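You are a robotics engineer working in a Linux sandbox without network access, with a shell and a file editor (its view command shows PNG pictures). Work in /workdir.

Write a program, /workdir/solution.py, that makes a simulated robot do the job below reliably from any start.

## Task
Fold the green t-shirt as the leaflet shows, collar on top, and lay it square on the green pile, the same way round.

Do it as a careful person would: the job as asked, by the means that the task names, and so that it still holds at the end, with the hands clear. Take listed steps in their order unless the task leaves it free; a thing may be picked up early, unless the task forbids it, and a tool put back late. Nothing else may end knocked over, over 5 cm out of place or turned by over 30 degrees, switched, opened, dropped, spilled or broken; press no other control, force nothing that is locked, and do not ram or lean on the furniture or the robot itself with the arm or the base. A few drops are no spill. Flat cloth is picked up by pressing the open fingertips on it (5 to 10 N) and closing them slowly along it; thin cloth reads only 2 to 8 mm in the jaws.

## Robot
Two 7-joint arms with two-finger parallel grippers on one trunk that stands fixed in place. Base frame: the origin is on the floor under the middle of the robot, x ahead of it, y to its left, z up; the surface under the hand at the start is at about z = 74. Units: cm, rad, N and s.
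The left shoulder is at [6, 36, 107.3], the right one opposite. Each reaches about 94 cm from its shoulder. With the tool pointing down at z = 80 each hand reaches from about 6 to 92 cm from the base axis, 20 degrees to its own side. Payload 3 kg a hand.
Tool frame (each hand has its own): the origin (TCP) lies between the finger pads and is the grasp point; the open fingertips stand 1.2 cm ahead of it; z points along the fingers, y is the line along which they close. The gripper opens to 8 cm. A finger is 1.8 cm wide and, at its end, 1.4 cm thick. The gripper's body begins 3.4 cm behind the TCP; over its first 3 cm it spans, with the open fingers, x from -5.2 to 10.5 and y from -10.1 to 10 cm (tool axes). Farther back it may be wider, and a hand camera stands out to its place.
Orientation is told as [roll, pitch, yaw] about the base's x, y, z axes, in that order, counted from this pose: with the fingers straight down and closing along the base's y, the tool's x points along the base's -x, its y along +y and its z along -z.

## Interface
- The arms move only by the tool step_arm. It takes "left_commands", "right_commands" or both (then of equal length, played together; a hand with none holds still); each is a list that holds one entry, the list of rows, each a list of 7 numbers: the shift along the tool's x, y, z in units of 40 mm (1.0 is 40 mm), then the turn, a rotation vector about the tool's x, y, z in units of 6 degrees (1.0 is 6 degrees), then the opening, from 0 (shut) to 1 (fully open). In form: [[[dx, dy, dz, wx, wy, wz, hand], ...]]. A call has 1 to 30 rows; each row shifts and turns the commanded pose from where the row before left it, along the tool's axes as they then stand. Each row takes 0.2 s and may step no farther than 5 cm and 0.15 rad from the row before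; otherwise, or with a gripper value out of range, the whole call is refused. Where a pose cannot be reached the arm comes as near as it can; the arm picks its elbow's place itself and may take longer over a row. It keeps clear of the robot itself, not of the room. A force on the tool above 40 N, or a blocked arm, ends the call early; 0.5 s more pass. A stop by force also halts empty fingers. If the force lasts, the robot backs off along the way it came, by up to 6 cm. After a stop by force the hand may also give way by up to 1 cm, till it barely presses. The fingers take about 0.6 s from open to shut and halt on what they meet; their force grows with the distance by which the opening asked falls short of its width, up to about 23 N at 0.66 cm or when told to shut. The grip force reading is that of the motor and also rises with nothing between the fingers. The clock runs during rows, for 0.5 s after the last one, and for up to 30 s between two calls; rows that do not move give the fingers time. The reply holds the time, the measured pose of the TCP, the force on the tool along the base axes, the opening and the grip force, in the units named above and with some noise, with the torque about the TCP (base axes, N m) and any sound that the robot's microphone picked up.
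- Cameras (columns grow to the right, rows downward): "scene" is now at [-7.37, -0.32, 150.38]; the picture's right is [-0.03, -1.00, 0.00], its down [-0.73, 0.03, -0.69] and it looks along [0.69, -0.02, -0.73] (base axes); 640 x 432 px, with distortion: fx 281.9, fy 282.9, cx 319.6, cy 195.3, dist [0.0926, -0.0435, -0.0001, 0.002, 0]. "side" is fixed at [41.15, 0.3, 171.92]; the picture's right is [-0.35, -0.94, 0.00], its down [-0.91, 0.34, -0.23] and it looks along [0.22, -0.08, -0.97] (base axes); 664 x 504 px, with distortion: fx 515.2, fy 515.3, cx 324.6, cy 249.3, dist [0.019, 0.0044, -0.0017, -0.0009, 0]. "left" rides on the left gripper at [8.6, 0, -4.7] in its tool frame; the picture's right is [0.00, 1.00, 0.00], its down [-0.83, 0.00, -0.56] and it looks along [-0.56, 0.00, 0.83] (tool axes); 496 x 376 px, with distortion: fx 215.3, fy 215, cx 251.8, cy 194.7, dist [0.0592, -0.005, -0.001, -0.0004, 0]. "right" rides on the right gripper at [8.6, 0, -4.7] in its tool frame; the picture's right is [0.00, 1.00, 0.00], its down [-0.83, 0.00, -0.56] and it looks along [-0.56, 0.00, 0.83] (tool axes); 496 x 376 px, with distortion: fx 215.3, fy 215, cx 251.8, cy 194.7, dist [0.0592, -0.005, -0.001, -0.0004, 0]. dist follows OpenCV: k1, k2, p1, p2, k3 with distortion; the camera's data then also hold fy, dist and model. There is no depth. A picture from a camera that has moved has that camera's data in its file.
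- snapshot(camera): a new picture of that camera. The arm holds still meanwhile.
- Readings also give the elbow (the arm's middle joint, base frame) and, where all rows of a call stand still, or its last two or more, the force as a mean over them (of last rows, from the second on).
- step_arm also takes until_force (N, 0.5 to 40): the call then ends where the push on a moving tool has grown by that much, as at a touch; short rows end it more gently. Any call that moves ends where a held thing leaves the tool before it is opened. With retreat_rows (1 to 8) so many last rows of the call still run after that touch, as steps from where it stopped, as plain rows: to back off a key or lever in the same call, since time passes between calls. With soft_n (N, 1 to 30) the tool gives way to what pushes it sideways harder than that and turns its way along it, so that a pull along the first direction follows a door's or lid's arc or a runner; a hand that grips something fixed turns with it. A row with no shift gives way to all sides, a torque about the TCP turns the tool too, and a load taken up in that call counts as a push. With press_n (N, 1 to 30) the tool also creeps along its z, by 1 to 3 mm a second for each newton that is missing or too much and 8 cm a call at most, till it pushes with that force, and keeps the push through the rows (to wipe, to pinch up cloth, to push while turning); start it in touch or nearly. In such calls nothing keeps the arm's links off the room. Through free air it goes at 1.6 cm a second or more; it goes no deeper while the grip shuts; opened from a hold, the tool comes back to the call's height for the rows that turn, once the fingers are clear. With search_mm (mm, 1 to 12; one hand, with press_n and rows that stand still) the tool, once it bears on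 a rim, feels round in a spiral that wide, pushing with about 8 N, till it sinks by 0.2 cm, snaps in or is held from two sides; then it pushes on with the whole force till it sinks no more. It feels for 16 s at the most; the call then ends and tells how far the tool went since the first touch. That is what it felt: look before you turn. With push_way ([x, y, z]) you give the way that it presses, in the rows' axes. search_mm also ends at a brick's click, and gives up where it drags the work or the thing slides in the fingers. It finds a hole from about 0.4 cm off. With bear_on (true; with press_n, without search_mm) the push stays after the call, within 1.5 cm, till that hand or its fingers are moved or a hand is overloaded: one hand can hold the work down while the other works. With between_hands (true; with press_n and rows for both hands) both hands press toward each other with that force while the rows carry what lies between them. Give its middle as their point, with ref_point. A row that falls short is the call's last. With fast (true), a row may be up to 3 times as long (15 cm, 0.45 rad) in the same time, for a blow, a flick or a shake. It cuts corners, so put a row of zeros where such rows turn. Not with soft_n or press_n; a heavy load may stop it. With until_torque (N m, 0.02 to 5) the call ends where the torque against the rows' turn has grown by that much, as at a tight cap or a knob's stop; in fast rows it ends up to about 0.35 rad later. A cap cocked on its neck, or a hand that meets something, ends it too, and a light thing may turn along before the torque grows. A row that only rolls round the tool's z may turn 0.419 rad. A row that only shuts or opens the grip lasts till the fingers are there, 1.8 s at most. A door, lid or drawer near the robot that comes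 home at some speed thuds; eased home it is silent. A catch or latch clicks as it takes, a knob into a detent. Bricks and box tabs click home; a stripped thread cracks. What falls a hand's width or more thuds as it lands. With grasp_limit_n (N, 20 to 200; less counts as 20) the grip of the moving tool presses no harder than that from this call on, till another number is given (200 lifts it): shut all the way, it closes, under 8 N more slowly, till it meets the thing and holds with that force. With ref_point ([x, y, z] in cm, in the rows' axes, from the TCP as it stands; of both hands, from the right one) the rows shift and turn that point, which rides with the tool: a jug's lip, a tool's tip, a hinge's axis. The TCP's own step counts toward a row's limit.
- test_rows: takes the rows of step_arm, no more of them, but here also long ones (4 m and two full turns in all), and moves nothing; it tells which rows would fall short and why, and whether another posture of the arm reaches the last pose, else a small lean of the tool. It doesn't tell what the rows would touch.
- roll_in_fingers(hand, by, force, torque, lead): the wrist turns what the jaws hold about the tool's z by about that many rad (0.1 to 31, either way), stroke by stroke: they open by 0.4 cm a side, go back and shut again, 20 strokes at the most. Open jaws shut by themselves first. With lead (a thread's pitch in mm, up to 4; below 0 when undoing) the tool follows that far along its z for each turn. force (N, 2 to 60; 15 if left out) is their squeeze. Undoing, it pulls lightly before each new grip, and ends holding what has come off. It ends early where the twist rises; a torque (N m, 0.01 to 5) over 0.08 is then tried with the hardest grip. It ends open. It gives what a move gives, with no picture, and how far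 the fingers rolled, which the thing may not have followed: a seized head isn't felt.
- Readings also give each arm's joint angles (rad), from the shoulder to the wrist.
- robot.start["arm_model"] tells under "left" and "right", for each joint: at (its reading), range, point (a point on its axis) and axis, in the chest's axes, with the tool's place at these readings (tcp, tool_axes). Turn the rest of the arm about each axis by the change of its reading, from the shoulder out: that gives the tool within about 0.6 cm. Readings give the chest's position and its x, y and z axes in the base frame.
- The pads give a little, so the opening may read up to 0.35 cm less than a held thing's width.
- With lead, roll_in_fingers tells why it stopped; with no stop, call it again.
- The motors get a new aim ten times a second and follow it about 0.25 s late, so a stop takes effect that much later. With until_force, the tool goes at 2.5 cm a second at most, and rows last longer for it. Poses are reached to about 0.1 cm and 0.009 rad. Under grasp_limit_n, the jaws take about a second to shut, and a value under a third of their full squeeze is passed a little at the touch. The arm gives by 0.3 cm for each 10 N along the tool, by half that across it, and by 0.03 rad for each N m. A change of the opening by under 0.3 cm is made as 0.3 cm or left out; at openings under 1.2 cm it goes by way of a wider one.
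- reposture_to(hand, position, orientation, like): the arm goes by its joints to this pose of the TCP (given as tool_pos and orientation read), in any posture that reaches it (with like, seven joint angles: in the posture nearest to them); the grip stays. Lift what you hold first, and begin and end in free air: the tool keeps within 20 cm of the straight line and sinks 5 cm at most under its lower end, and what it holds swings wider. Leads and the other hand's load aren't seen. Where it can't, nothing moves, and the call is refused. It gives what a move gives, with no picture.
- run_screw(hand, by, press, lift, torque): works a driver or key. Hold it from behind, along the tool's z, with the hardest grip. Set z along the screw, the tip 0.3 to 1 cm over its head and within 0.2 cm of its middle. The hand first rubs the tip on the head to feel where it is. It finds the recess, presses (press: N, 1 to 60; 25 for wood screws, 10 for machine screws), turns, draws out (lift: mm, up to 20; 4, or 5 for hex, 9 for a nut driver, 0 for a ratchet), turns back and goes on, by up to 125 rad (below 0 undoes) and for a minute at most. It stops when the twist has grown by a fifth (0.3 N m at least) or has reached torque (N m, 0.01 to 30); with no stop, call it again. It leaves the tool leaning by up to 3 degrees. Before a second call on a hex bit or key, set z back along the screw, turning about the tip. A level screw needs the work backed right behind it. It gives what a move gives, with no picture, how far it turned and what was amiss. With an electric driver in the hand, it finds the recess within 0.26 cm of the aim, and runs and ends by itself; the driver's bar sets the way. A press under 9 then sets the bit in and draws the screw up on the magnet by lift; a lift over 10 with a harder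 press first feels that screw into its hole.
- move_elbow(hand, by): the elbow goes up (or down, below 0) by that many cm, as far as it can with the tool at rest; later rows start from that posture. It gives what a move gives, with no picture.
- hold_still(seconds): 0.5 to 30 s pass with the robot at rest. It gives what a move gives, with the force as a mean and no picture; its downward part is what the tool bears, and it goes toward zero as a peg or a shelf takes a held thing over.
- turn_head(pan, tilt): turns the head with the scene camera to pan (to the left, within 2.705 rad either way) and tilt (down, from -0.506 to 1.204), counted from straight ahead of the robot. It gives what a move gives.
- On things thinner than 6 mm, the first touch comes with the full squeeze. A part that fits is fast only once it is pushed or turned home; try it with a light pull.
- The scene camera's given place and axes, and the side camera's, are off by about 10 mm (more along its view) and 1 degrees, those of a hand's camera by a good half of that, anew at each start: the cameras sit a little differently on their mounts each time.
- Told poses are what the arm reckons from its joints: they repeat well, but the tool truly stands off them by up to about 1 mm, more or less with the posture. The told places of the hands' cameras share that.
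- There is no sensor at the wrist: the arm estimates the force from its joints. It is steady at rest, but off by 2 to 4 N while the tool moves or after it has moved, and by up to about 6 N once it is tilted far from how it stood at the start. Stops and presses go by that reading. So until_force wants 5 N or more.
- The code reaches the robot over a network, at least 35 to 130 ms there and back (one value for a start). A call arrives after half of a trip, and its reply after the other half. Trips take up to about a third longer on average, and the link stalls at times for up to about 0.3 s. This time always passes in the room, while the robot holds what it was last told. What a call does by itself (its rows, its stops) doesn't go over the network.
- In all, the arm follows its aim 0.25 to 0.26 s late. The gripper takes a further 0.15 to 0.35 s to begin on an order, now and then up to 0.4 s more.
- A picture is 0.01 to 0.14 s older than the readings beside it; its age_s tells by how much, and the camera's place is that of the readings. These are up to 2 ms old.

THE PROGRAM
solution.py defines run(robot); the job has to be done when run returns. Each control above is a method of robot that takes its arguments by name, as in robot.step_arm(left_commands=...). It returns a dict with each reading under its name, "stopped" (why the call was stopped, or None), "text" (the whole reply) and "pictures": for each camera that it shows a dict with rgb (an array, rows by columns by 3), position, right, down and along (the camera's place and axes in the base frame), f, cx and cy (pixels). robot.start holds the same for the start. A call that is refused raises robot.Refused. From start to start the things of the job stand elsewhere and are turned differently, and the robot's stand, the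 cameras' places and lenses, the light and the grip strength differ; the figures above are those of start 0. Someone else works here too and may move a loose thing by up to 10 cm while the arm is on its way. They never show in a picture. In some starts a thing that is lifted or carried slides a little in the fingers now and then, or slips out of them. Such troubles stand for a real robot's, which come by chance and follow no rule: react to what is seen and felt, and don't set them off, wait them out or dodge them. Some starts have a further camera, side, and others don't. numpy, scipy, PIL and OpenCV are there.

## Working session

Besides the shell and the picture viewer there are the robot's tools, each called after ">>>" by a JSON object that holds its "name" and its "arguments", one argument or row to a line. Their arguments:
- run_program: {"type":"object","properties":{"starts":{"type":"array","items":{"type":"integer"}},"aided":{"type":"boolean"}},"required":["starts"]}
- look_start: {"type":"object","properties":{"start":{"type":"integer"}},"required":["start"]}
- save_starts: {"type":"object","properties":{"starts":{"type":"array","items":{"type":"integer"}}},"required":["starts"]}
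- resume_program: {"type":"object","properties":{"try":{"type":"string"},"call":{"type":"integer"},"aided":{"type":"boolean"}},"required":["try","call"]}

Start 0 reads:
clock: 0.0
left_tool_pos: [61.3, 29.34, 105.29]
left_orientation: [-0.002, 0.0, 0.002]
left_contact_force: [0.0, 0.0, 0.0]
left_torque: [0.0, 0.0, 0.0]
left_gripper_width: 8.0
left_grip_force: 0.0
left_joint angles: [0.059, 0.045, 0.059, 2.061, -0.002, 1.035, 0.122]
left_elbow: [15.58, 34.9, 138.49]
right_tool_pos: [49.2, -24.42, 109.75]
right_orientation: [0.0, 0.002, -0.002]
right_contact_force: [0.0, 0.0, 0.0]
right_torque: [0.0, 0.0, 0.0]
right_gripper_width: 8.0
right_grip_force: 0.0
right_joint angles: [0.106, -0.326, 0.145, 2.347, 0.051, 1.121, 0.222]
right_elbow: [3.5, -35.1, 139.79]
chest position: [0.0, -0.01, 107.32]
chest axes: [[1.0, 0.0, 0.0], [0.0, 1.0, 0.0], [0.0, 0.0, 1.0]]
head pan, tilt: [-0.035, 0.813]
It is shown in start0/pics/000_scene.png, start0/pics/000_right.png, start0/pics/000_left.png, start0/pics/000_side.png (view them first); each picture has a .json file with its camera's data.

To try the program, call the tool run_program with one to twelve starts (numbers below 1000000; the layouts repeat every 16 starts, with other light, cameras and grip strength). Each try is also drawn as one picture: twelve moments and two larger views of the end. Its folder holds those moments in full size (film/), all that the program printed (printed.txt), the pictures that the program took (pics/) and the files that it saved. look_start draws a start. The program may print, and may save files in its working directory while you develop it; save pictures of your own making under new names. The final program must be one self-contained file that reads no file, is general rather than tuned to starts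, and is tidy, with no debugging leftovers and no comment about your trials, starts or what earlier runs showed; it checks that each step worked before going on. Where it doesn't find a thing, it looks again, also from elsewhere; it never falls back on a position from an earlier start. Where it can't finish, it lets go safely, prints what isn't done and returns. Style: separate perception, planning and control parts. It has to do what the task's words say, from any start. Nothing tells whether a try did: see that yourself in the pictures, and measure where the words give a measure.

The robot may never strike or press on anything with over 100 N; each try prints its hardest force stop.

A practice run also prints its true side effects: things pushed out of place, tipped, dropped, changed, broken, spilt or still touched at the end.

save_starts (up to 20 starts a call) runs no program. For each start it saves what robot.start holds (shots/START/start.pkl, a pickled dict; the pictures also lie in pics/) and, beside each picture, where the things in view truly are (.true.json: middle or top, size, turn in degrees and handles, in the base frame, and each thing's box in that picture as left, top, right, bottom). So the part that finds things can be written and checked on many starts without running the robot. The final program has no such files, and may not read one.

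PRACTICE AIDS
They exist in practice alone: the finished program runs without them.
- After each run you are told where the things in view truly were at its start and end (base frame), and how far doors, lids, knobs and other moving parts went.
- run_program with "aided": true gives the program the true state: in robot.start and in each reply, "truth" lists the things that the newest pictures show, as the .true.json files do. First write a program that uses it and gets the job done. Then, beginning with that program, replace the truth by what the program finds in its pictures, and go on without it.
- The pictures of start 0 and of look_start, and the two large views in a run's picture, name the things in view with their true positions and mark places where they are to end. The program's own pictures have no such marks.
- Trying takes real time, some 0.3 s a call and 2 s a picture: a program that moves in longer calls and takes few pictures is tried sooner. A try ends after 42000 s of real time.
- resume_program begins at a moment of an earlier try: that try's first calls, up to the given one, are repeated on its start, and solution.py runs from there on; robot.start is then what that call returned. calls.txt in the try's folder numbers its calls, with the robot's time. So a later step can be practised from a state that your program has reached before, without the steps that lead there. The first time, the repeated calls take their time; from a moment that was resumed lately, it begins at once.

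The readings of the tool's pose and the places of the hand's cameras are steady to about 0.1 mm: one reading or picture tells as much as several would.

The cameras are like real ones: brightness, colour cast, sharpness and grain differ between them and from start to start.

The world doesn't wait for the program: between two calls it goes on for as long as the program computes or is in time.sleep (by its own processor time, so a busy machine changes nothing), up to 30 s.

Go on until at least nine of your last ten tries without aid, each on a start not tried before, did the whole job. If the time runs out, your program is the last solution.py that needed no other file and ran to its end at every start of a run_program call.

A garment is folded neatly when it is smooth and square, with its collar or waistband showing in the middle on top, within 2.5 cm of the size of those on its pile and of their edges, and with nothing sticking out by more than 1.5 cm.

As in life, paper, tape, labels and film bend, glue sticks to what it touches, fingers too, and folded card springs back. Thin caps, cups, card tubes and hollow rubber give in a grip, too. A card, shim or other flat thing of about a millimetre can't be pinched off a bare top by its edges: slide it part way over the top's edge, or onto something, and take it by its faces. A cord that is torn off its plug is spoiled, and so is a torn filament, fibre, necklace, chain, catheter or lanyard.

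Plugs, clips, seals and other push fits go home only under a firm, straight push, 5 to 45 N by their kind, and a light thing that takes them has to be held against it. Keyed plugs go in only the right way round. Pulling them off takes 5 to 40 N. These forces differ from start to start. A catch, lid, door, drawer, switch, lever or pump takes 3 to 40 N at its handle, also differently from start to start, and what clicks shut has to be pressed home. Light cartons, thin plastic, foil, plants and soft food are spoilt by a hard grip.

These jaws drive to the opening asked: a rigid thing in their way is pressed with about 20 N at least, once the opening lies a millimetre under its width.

```bash
cd /workdir; ls -laR . | head -50; for f in start0/pics/*.json; do echo $f; cat $f; echo; done; nproc; free -g; python3 -c "import sys,cv2,numpy,scipy;print(sys.version,cv2.__version__,numpy.__version__,scipy.__version__)"
```

```text
.:
total 16
drwxr-xr-x  4 agent agent 4096 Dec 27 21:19 .
drwxr-xr-x 22 root  root  4096 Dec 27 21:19 ..
drwxr-xr-x  2 agent agent 4096 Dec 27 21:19 pics
drwxr-xr-x  3 agent agent 4096 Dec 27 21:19 start0

./pics:
total 8
drwxr-xr-x 2 agent agent 4096 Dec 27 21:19 .
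drwxr-xr-x 4 agent agent 4096 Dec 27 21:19 ..

./start0:
total 12
drwxr-xr-x 3 agent agent 4096 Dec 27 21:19 .
drwxr-xr-x 4 agent agent 4096 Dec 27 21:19 ..
drwxr-xr-x 2 agent agent 4096 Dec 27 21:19 pics

./start0/pics:
total 1344
drwxr-xr-x 2 agent agent   4096 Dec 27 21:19 .
drwxr-xr-x 3 agent agent   4096 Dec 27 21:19 ..
-rw-r--r-- 1 agent agent    273 Jan  1  1970 000_left.json
-rw-r--r-- 1 agent agent 231492 Jan  1  1970 000_left.png
-rw-r--r-- 1 agent agent    274 Jan  1  1970 000_right.json
-rw-r--r-- 1 agent agent 279054 Jan  1  1970 000_right.png
-rw-r--r-- 1 agent agent    274 Jan  1  1970 000_scene.json
-rw-r--r-- 1 agent agent 353737 Jan  1  1970 000_scene.png
-rw-r--r-- 1 agent agent    272 Jan  1  1970 000_side.json
-rw-r--r-- 1 agent agent 477018 Jan  1  1970 000_side.png
start0/pics/000_left.json
{"position": [52.73, 29.27, 110.01], "right": [-0.0002, 1.0, -0.0008], "down": [0.8273, 0.0006, 0.5617], "along": [0.5617, -0.0005, -0.8273], "f": 215.3, "cx": 251.8, "cy": 194.7, "fy": 215.0, "dist": [0.0592, -0.005, -0.001, -0.0004, 0], "model": "radial", "age_s": 0.047}
start0/pics/000_right.json
{"position": [40.55, -24.33, 114.59], "right": [0.0029, 1.0, -0.0001], "down": [0.8275, -0.0023, 0.5614], "along": [0.5614, -0.0018, -0.8275], "f": 215.3, "cx": 251.8, "cy": 194.7, "fy": 215.0, "dist": [0.0592, -0.005, -0.001, -0.0004, 0], "model": "radial", "age_s": 0.056}
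start0/pics/000_scene.json
{"position": [-7.37, -0.32, 150.38], "right": [-0.0348, -0.9994, 0.0], "down": [-0.7266, 0.0253, -0.6866], "along": [0.6862, -0.0239, -0.727], "f": 281.9, "cx": 319.6, "cy": 195.3, "fy": 282.9, "dist": [0.0926, -0.0435, -0.0001, 0.002, 0], "model": "radial", "age_s": 0.044}
start0/pics/000_side.json
{"position": [41.15, 0.3, 171.92], "right": [-0.3534, -0.9355, 0.0], "down": [-0.9104, 0.344, -0.2301], "along": [0.2153, -0.0813, -0.9732], "f": 515.2, "cx": 324.6, "cy": 249.3, "fy": 515.3, "dist": [0.019, 0.0044, -0.0017, -0.0009, 0], "model": "radial", "age_s": 0.028}
2
               total        used        free      shared  buff/cache   available
Mem:               3           0           3           0           0           3
Swap:              0           0           0
3.13.15 (main, Aug  5 2026, 12:25:43) [GCC 15.3.0] 4.12.0 2.3.5 1.16.1
```

View /workdir/start0/pics/000_scene.png

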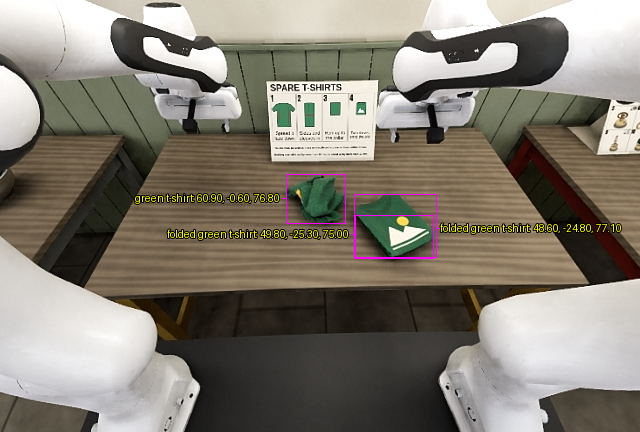

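View /workdir/start0/pics/000_side.png

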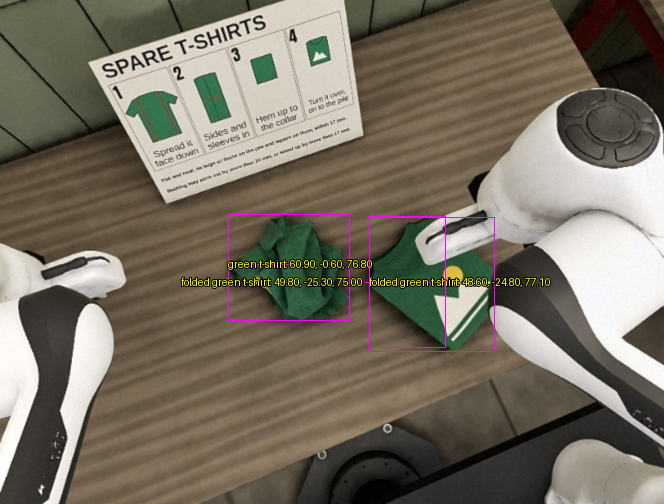

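View /workdir/start0/pics/000_left.png

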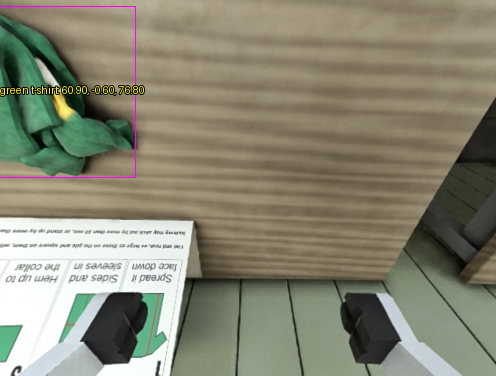

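View /workdir/start0/pics/000_right.png

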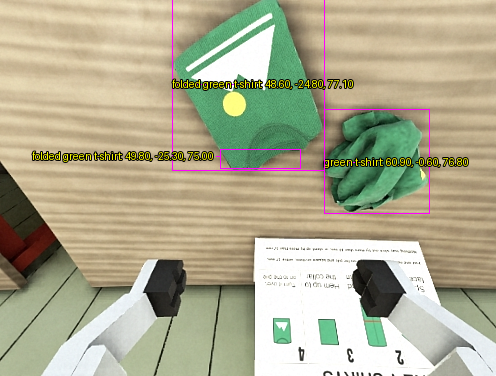

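```bash
cd /workdir; python3 -c "
import cv2
im=cv2.imread('start0/pics/000_side.png')
c=im[0:220,70:380]
cv2.imwrite('pics/leaf.png',cv2.resize(c,None,fx=4,fy=4,interpolation=cv2.INTER_CUBIC))
"
```

```text
(no output)
```

View /workdir/pics/leaf.png

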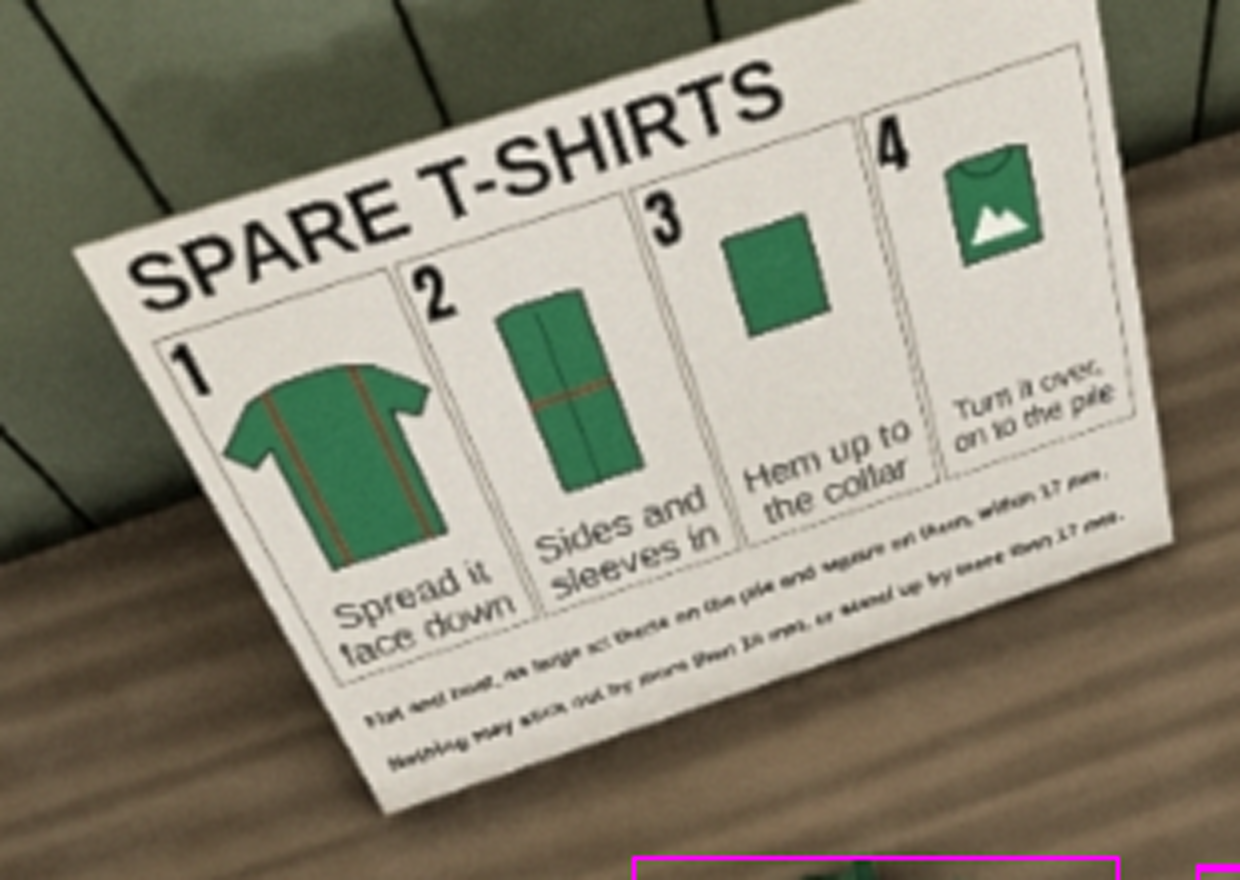

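>>> {"name": "save_starts", "arguments": {
  "starts": [0,1,2,3,4,5,6,7,8,9,10,11,12,13,14,15]
}}

```text
shots/0: start.pkl, pics/000_scene.true.json, pics/000_right.true.json, pics/000_left.true.json, pics/000_side.true.json
shots/1: start.pkl, pics/000_scene.true.json, pics/000_right.true.json, pics/000_left.true.json, pics/000_side.true.json
shots/2: start.pkl, pics/000_scene.true.json, pics/000_right.true.json, pics/000_left.true.json, pics/000_side.true.json
shots/3: start.pkl, pics/000_scene.true.json, pics/000_right.true.json, pics/000_left.true.json, pics/000_side.true.json
shots/4: start.pkl, pics/000_scene.true.json, pics/000_right.true.json, pics/000_left.true.json, pics/000_side.true.json
shots/5: start.pkl, pics/000_scene.true.json, pics/000_right.true.json, pics/000_left.true.json, pics/000_side.true.json
shots/6: start.pkl, pics/000_scene.true.json, pics/000_right.true.json, pics/000_left.true.json, pics/000_side.true.json
shots/7: start.pkl, pics/000_scene.true.json, pics/000_right.true.json, pics/000_left.true.json, pics/000_side.true.json
shots/8: start.pkl, pics/000_scene.true.json, pics/000_right.true.json, pics/000_left.true.json, pics/000_side.true.json
shots/9: start.pkl, pics/000_scene.true.json, pics/000_right.true.json, pics/000_left.true.json, pics/000_side.true.json
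shots/10: start.pkl, pics/000_scene.true.json, pics/000_right.true.json, pics/000_left.true.json, pics/000_side.true.json
shots/11: start.pkl, pics/000_scene.true.json, pics/000_right.true.json, pics/000_left.true.json, pics/000_side.true.json
shots/12: start.pkl, pics/000_scene.true.json, pics/000_right.true.json, pics/000_left.true.json, pics/000_side.true.json
shots/13: start.pkl, pics/000_scene.true.json, pics/000_right.true.json, pics/000_left.true.json, pics/000_side.true.json
shots/14: start.pkl, pics/000_scene.true.json, pics/000_right.true.json, pics/000_left.true.json, pics/000_side.true.json
shots/15: start.pkl, pics/000_scene.true.json, pics/000_right.true.json, pics/000_left.true.json, pics/000_side.true.json
```

```bash
cd /workdir; ls shots/0 shots/0/pics; cat shots/0/pics/000_scene.true.json; echo; python3 -c "
import pickle
d=pickle.load(open('shots/0/start.pkl','rb'))
for k,v in d.items():
    if k=='pictures':
        for c,p in v.items(): print(c,{a:(b if a!='rgb' else b.shape) for a,b in p.items()})
    else: print(k,':',v)
"
python3 -c "
import cv2,numpy as np
ims=[cv2.imread(f'shots/{i}/pics/000_scene.png') for i in range(16)]
print([i.shape for i in ims])
for k in range(4):
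    r=[cv2.resize(i,(640,432)) for i in ims[4*k:4*k+4]]
    cv2.imwrite(f'pics/sc{k}.png',np.vstack([np.hstack(r[:2]),np.hstack(r[2:])]))
"
```

```text
shots/0:
pics
start.pkl

shots/0/pics:
000_left.json
000_left.png
000_left.true.json
000_right.json
000_right.png
000_right.true.json
000_scene.json
000_scene.png
000_scene.true.json
000_side.json
000_side.png
000_side.true.json
{"time_s": 0.0, "things": [{"name": "green t-shirt", "centre": [60.9, -0.6, 76.8], "corners": [[67.2, 10.3, 74.7], [51.1, 1.2, 77.8], [51.9, -8.6, 75.3], [71.7, -3.7, 75.1]], "top_z": 81.3, "own_corners": [[58.2, -6.6, 74.2], [67.3, -5.0, 74.2], [70.4, -2.3, 74.1], [52.1, -3.9, 74.1]], "lies_open": 0.2, "neck": [64.2, 9.0, 74.2], "box": [286, 174, 345, 223]}, {"name": "folded green t-shirt", "centre": [48.6, -24.8, 77.1], "size": [18.9, 22.9, 2.1], "yaw": -64.0, "tilt": 0, "foot_top_z": [76.1, 78.2], "box": [354, 194, 436, 257]}, {"name": "folded green t-shirt", "centre": [49.8, -25.3, 75.0], "size": [18.9, 22.9, 2.1], "yaw": -67.0, "tilt": 0, "foot_top_z": [73.8, 76.2], "box": [355, 215, 433, 258]}]}
stopped : None
text : clock: 0.0
left_tool_pos: [61.3, 29.34, 105.29]
left_orientation: [-0.002, 0.0, 0.002]
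left_contact_force: [0.0, 0.0, 0.0]
left_torque: [0.0, 0.0, 0.0]
left_gripper_width: 8.0
left_grip_force: 0.0
left_joint angles: [0.059, 0.045, 0.059, 2.061, -0.002, 1.035, 0.122]
left_elbow: [15.58, 34.9, 138.49]
right_tool_pos: [49.2, -24.42, 109.75]
right_orientation: [0.0, 0.002, -0.002]
right_contact_force: [0.0, 0.0, 0.0]
right_torque: [0.0, 0.0, 0.0]
right_gripper_width: 8.0
right_grip_force: 0.0
right_joint angles: [0.106, -0.326, 0.145, 2.347, 0.051, 1.121, 0.222]
right_elbow: [3.5, -35.1, 139.79]
chest position: [0.0, -0.01, 107.32]
chest axes: [[1.0, 0.0, 0.0], [0.0, 1.0, 0.0], [0.0, 0.0, 1.0]]
head pan, tilt: [-0.035, 0.813]
clock : 0.0
left_tool_pos : [61.3, 29.34, 105.29]
left_orientation : [-0.002, 0.0, 0.002]
left_contact_force : [0.0, 0.0, 0.0]
left_torque : [0.0, 0.0, 0.0]
left_gripper_width : 8.0
left_grip_force : 0.0
left_joint angles : [0.059, 0.045, 0.059, 2.061, -0.002, 1.035, 0.122]
left_elbow : [15.58, 34.9, 138.49]
right_tool_pos : [49.2, -24.42, 109.75]
right_orientation : [0.0, 0.002, -0.002]
right_contact_force : [0.0, 0.0, 0.0]
right_torque : [0.0, 0.0, 0.0]
right_gripper_width : 8.0
right_grip_force : 0.0
right_joint angles : [0.106, -0.326, 0.145, 2.347, 0.051, 1.121, 0.222]
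right_elbow : [3.5, -35.1, 139.79]
chest position : [0.0, -0.01, 107.32]
chest axes : [[1.0, 0.0, 0.0], [0.0, 1.0, 0.0], [0.0, 0.0, 1.0]]
head pan, tilt : [-0.035, 0.813]
scene {'position': array([ -7.37,  -0.32, 150.38]), 'right': array([-0.0348, -0.9994,  0.    ]), 'down': array([-0.7266,  0.0253, -0.6866]), 'along': array([ 0.6862, -0.0239, -0.727 ]), 'f': 281.9, 'cx': 319.6, 'cy': 195.3, 'fy': 282.9, 'dist': array([ 0.0926, -0.0435, -0.0001,  0.002 ,  0.    ]), 'model': 'radial', 'age_s': 0.044, 'rgb': (432, 640, 3)}
right {'position': array([ 40.55, -24.33, 114.59]), 'right': array([ 2.9e-03,  1.0e+00, -1.0e-04]), 'down': array([ 0.8275, -0.0023,  0.5614]), 'along': array([ 0.5614, -0.0018, -0.8275]), 'f': 215.3, 'cx': 251.8, 'cy': 194.7, 'fy': 215.0, 'dist': array([ 0.0592, -0.005 , -0.001 , -0.0004,  0.    ]), 'model': 'radial', 'age_s': 0.056, 'rgb': (376, 496, 3)}
left {'position': array([ 52.73,  29.27, 110.01]), 'right': array([-2.e-04,  1.e+00, -8.e-04]), 'down': array([8.273e-01, 6.000e-04, 5.617e-01]), 'along': array([ 5.617e-01, -5.000e-04, -8.273e-01]), 'f': 215.3, 'cx': 251.8, 'cy': 194.7, 'fy': 215.0, 'dist': array([ 0.0592, -0.005 , -0.001 , -0.0004,  0.    ]), 'model': 'radial', 'age_s': 0.047, 'rgb': (376, 496, 3)}
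side {'position': array([ 41.15,   0.3 , 171.92]), 'right': array([-0.3534, -0.9355,  0.    ]), 'down': array([-0.9104,  0.344 , -0.2301]), 'along': array([ 0.2153, -0.0813, -0.9732]), 'f': 515.2, 'cx': 324.6, 'cy': 249.3, 'fy': 515.3, 'dist': array([ 0.019 ,  0.0044, -0.0017, -0.0009,  0.    ]), 'model': 'radial', 'age_s': 0.028, 'rgb': (504, 664, 3)}
arm_model : {'left': {'at': [0.06004, 0.0459, 0.06021, 2.06054, -0.00209, 1.03585, 0.12217], 'range': [[-2.86234, 2.86234], [-1.72788, 1.72788], [-2.86234, 2.86234], [0.10472, 3.03687], [-2.86234, 2.86234], [-0.57596, 3.12414], [-3.64774, 2.07694]], 'point': [[6.0, 36.0, 0.0], [6.0, 36.0, 0.0], [7.45, 35.91, 31.57], [15.63, 34.92, 31.19], [52.59, 30.43, 18.68], [52.59, 30.43, 18.68], [61.32, 29.35, 7.98]], 'axis': [[0.0, 0.0, -1.0], [0.06, 0.9982, 0.0], [-0.0459, 0.0028, -0.9989], [0.1199, 0.9928, -0.0028], [-0.8535, 0.1045, 0.5104], [0.1209, 0.9927, -0.001], [0.0008, 0.0009, 1.0]], 'slides': [False, False, False, False, False, False, False], 'tcp': [61.31, 29.34, -2.02], 'tool_axes': [[-1.0, -0.001, 0.0008], [-0.001, 1.0, -0.0009], [-0.0008, -0.0009, -1.0]]}, 'right': {'at': [0.10559, -0.32655, 0.14399, 2.34694, 0.05114, 1.11998, 0.22148], 'range': [[-2.86234, 2.86234], [-1.72788, 1.72788], [-2.86234, 2.86234], [0.10472, 3.03687], [-2.86234, 2.86234], [-0.57596, 3.12414], [-3.64774, 2.07694]], 'point': [[6.0, -36.0, 0.0], [6.0, -36.0, 0.0], [-4.08, -37.07, 29.93], [3.48, -35.08, 32.55], [40.61, -26.35, 23.18], [40.61, -26.35, 23.18], [49.19, -24.43, 12.47]], 'axis': [[0.0, 0.0, 1.0], [-0.1055, 0.9944, 0.0], [-0.3191, -0.0338, 0.9471], [-0.2395, 0.9698, -0.046], [0.8779, 0.1961, -0.4369], [-0.218, 0.976, 0.0], [-0.0013, -0.0003, -1.0]], 'slides': [False, False, False, False, False, False, False], 'tcp': [49.18, -24.44, 2.47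], 'tool_axes': [[-1.0, 0.0018, 0.0013], [0.0018, 1.0, -0.0003], [-0.0013, -0.0003, -1.0]]}}
[(432, 640, 3), (432, 640, 3), (432, 640, 3), (432, 640, 3), (432, 640, 3), (432, 640, 3), (432, 640, 3), (432, 640, 3), (432, 640, 3), (432, 640, 3), (432, 640, 3), (432, 640, 3), (432, 640, 3), (432, 640, 3), (432, 640, 3), (432, 640, 3)]
```

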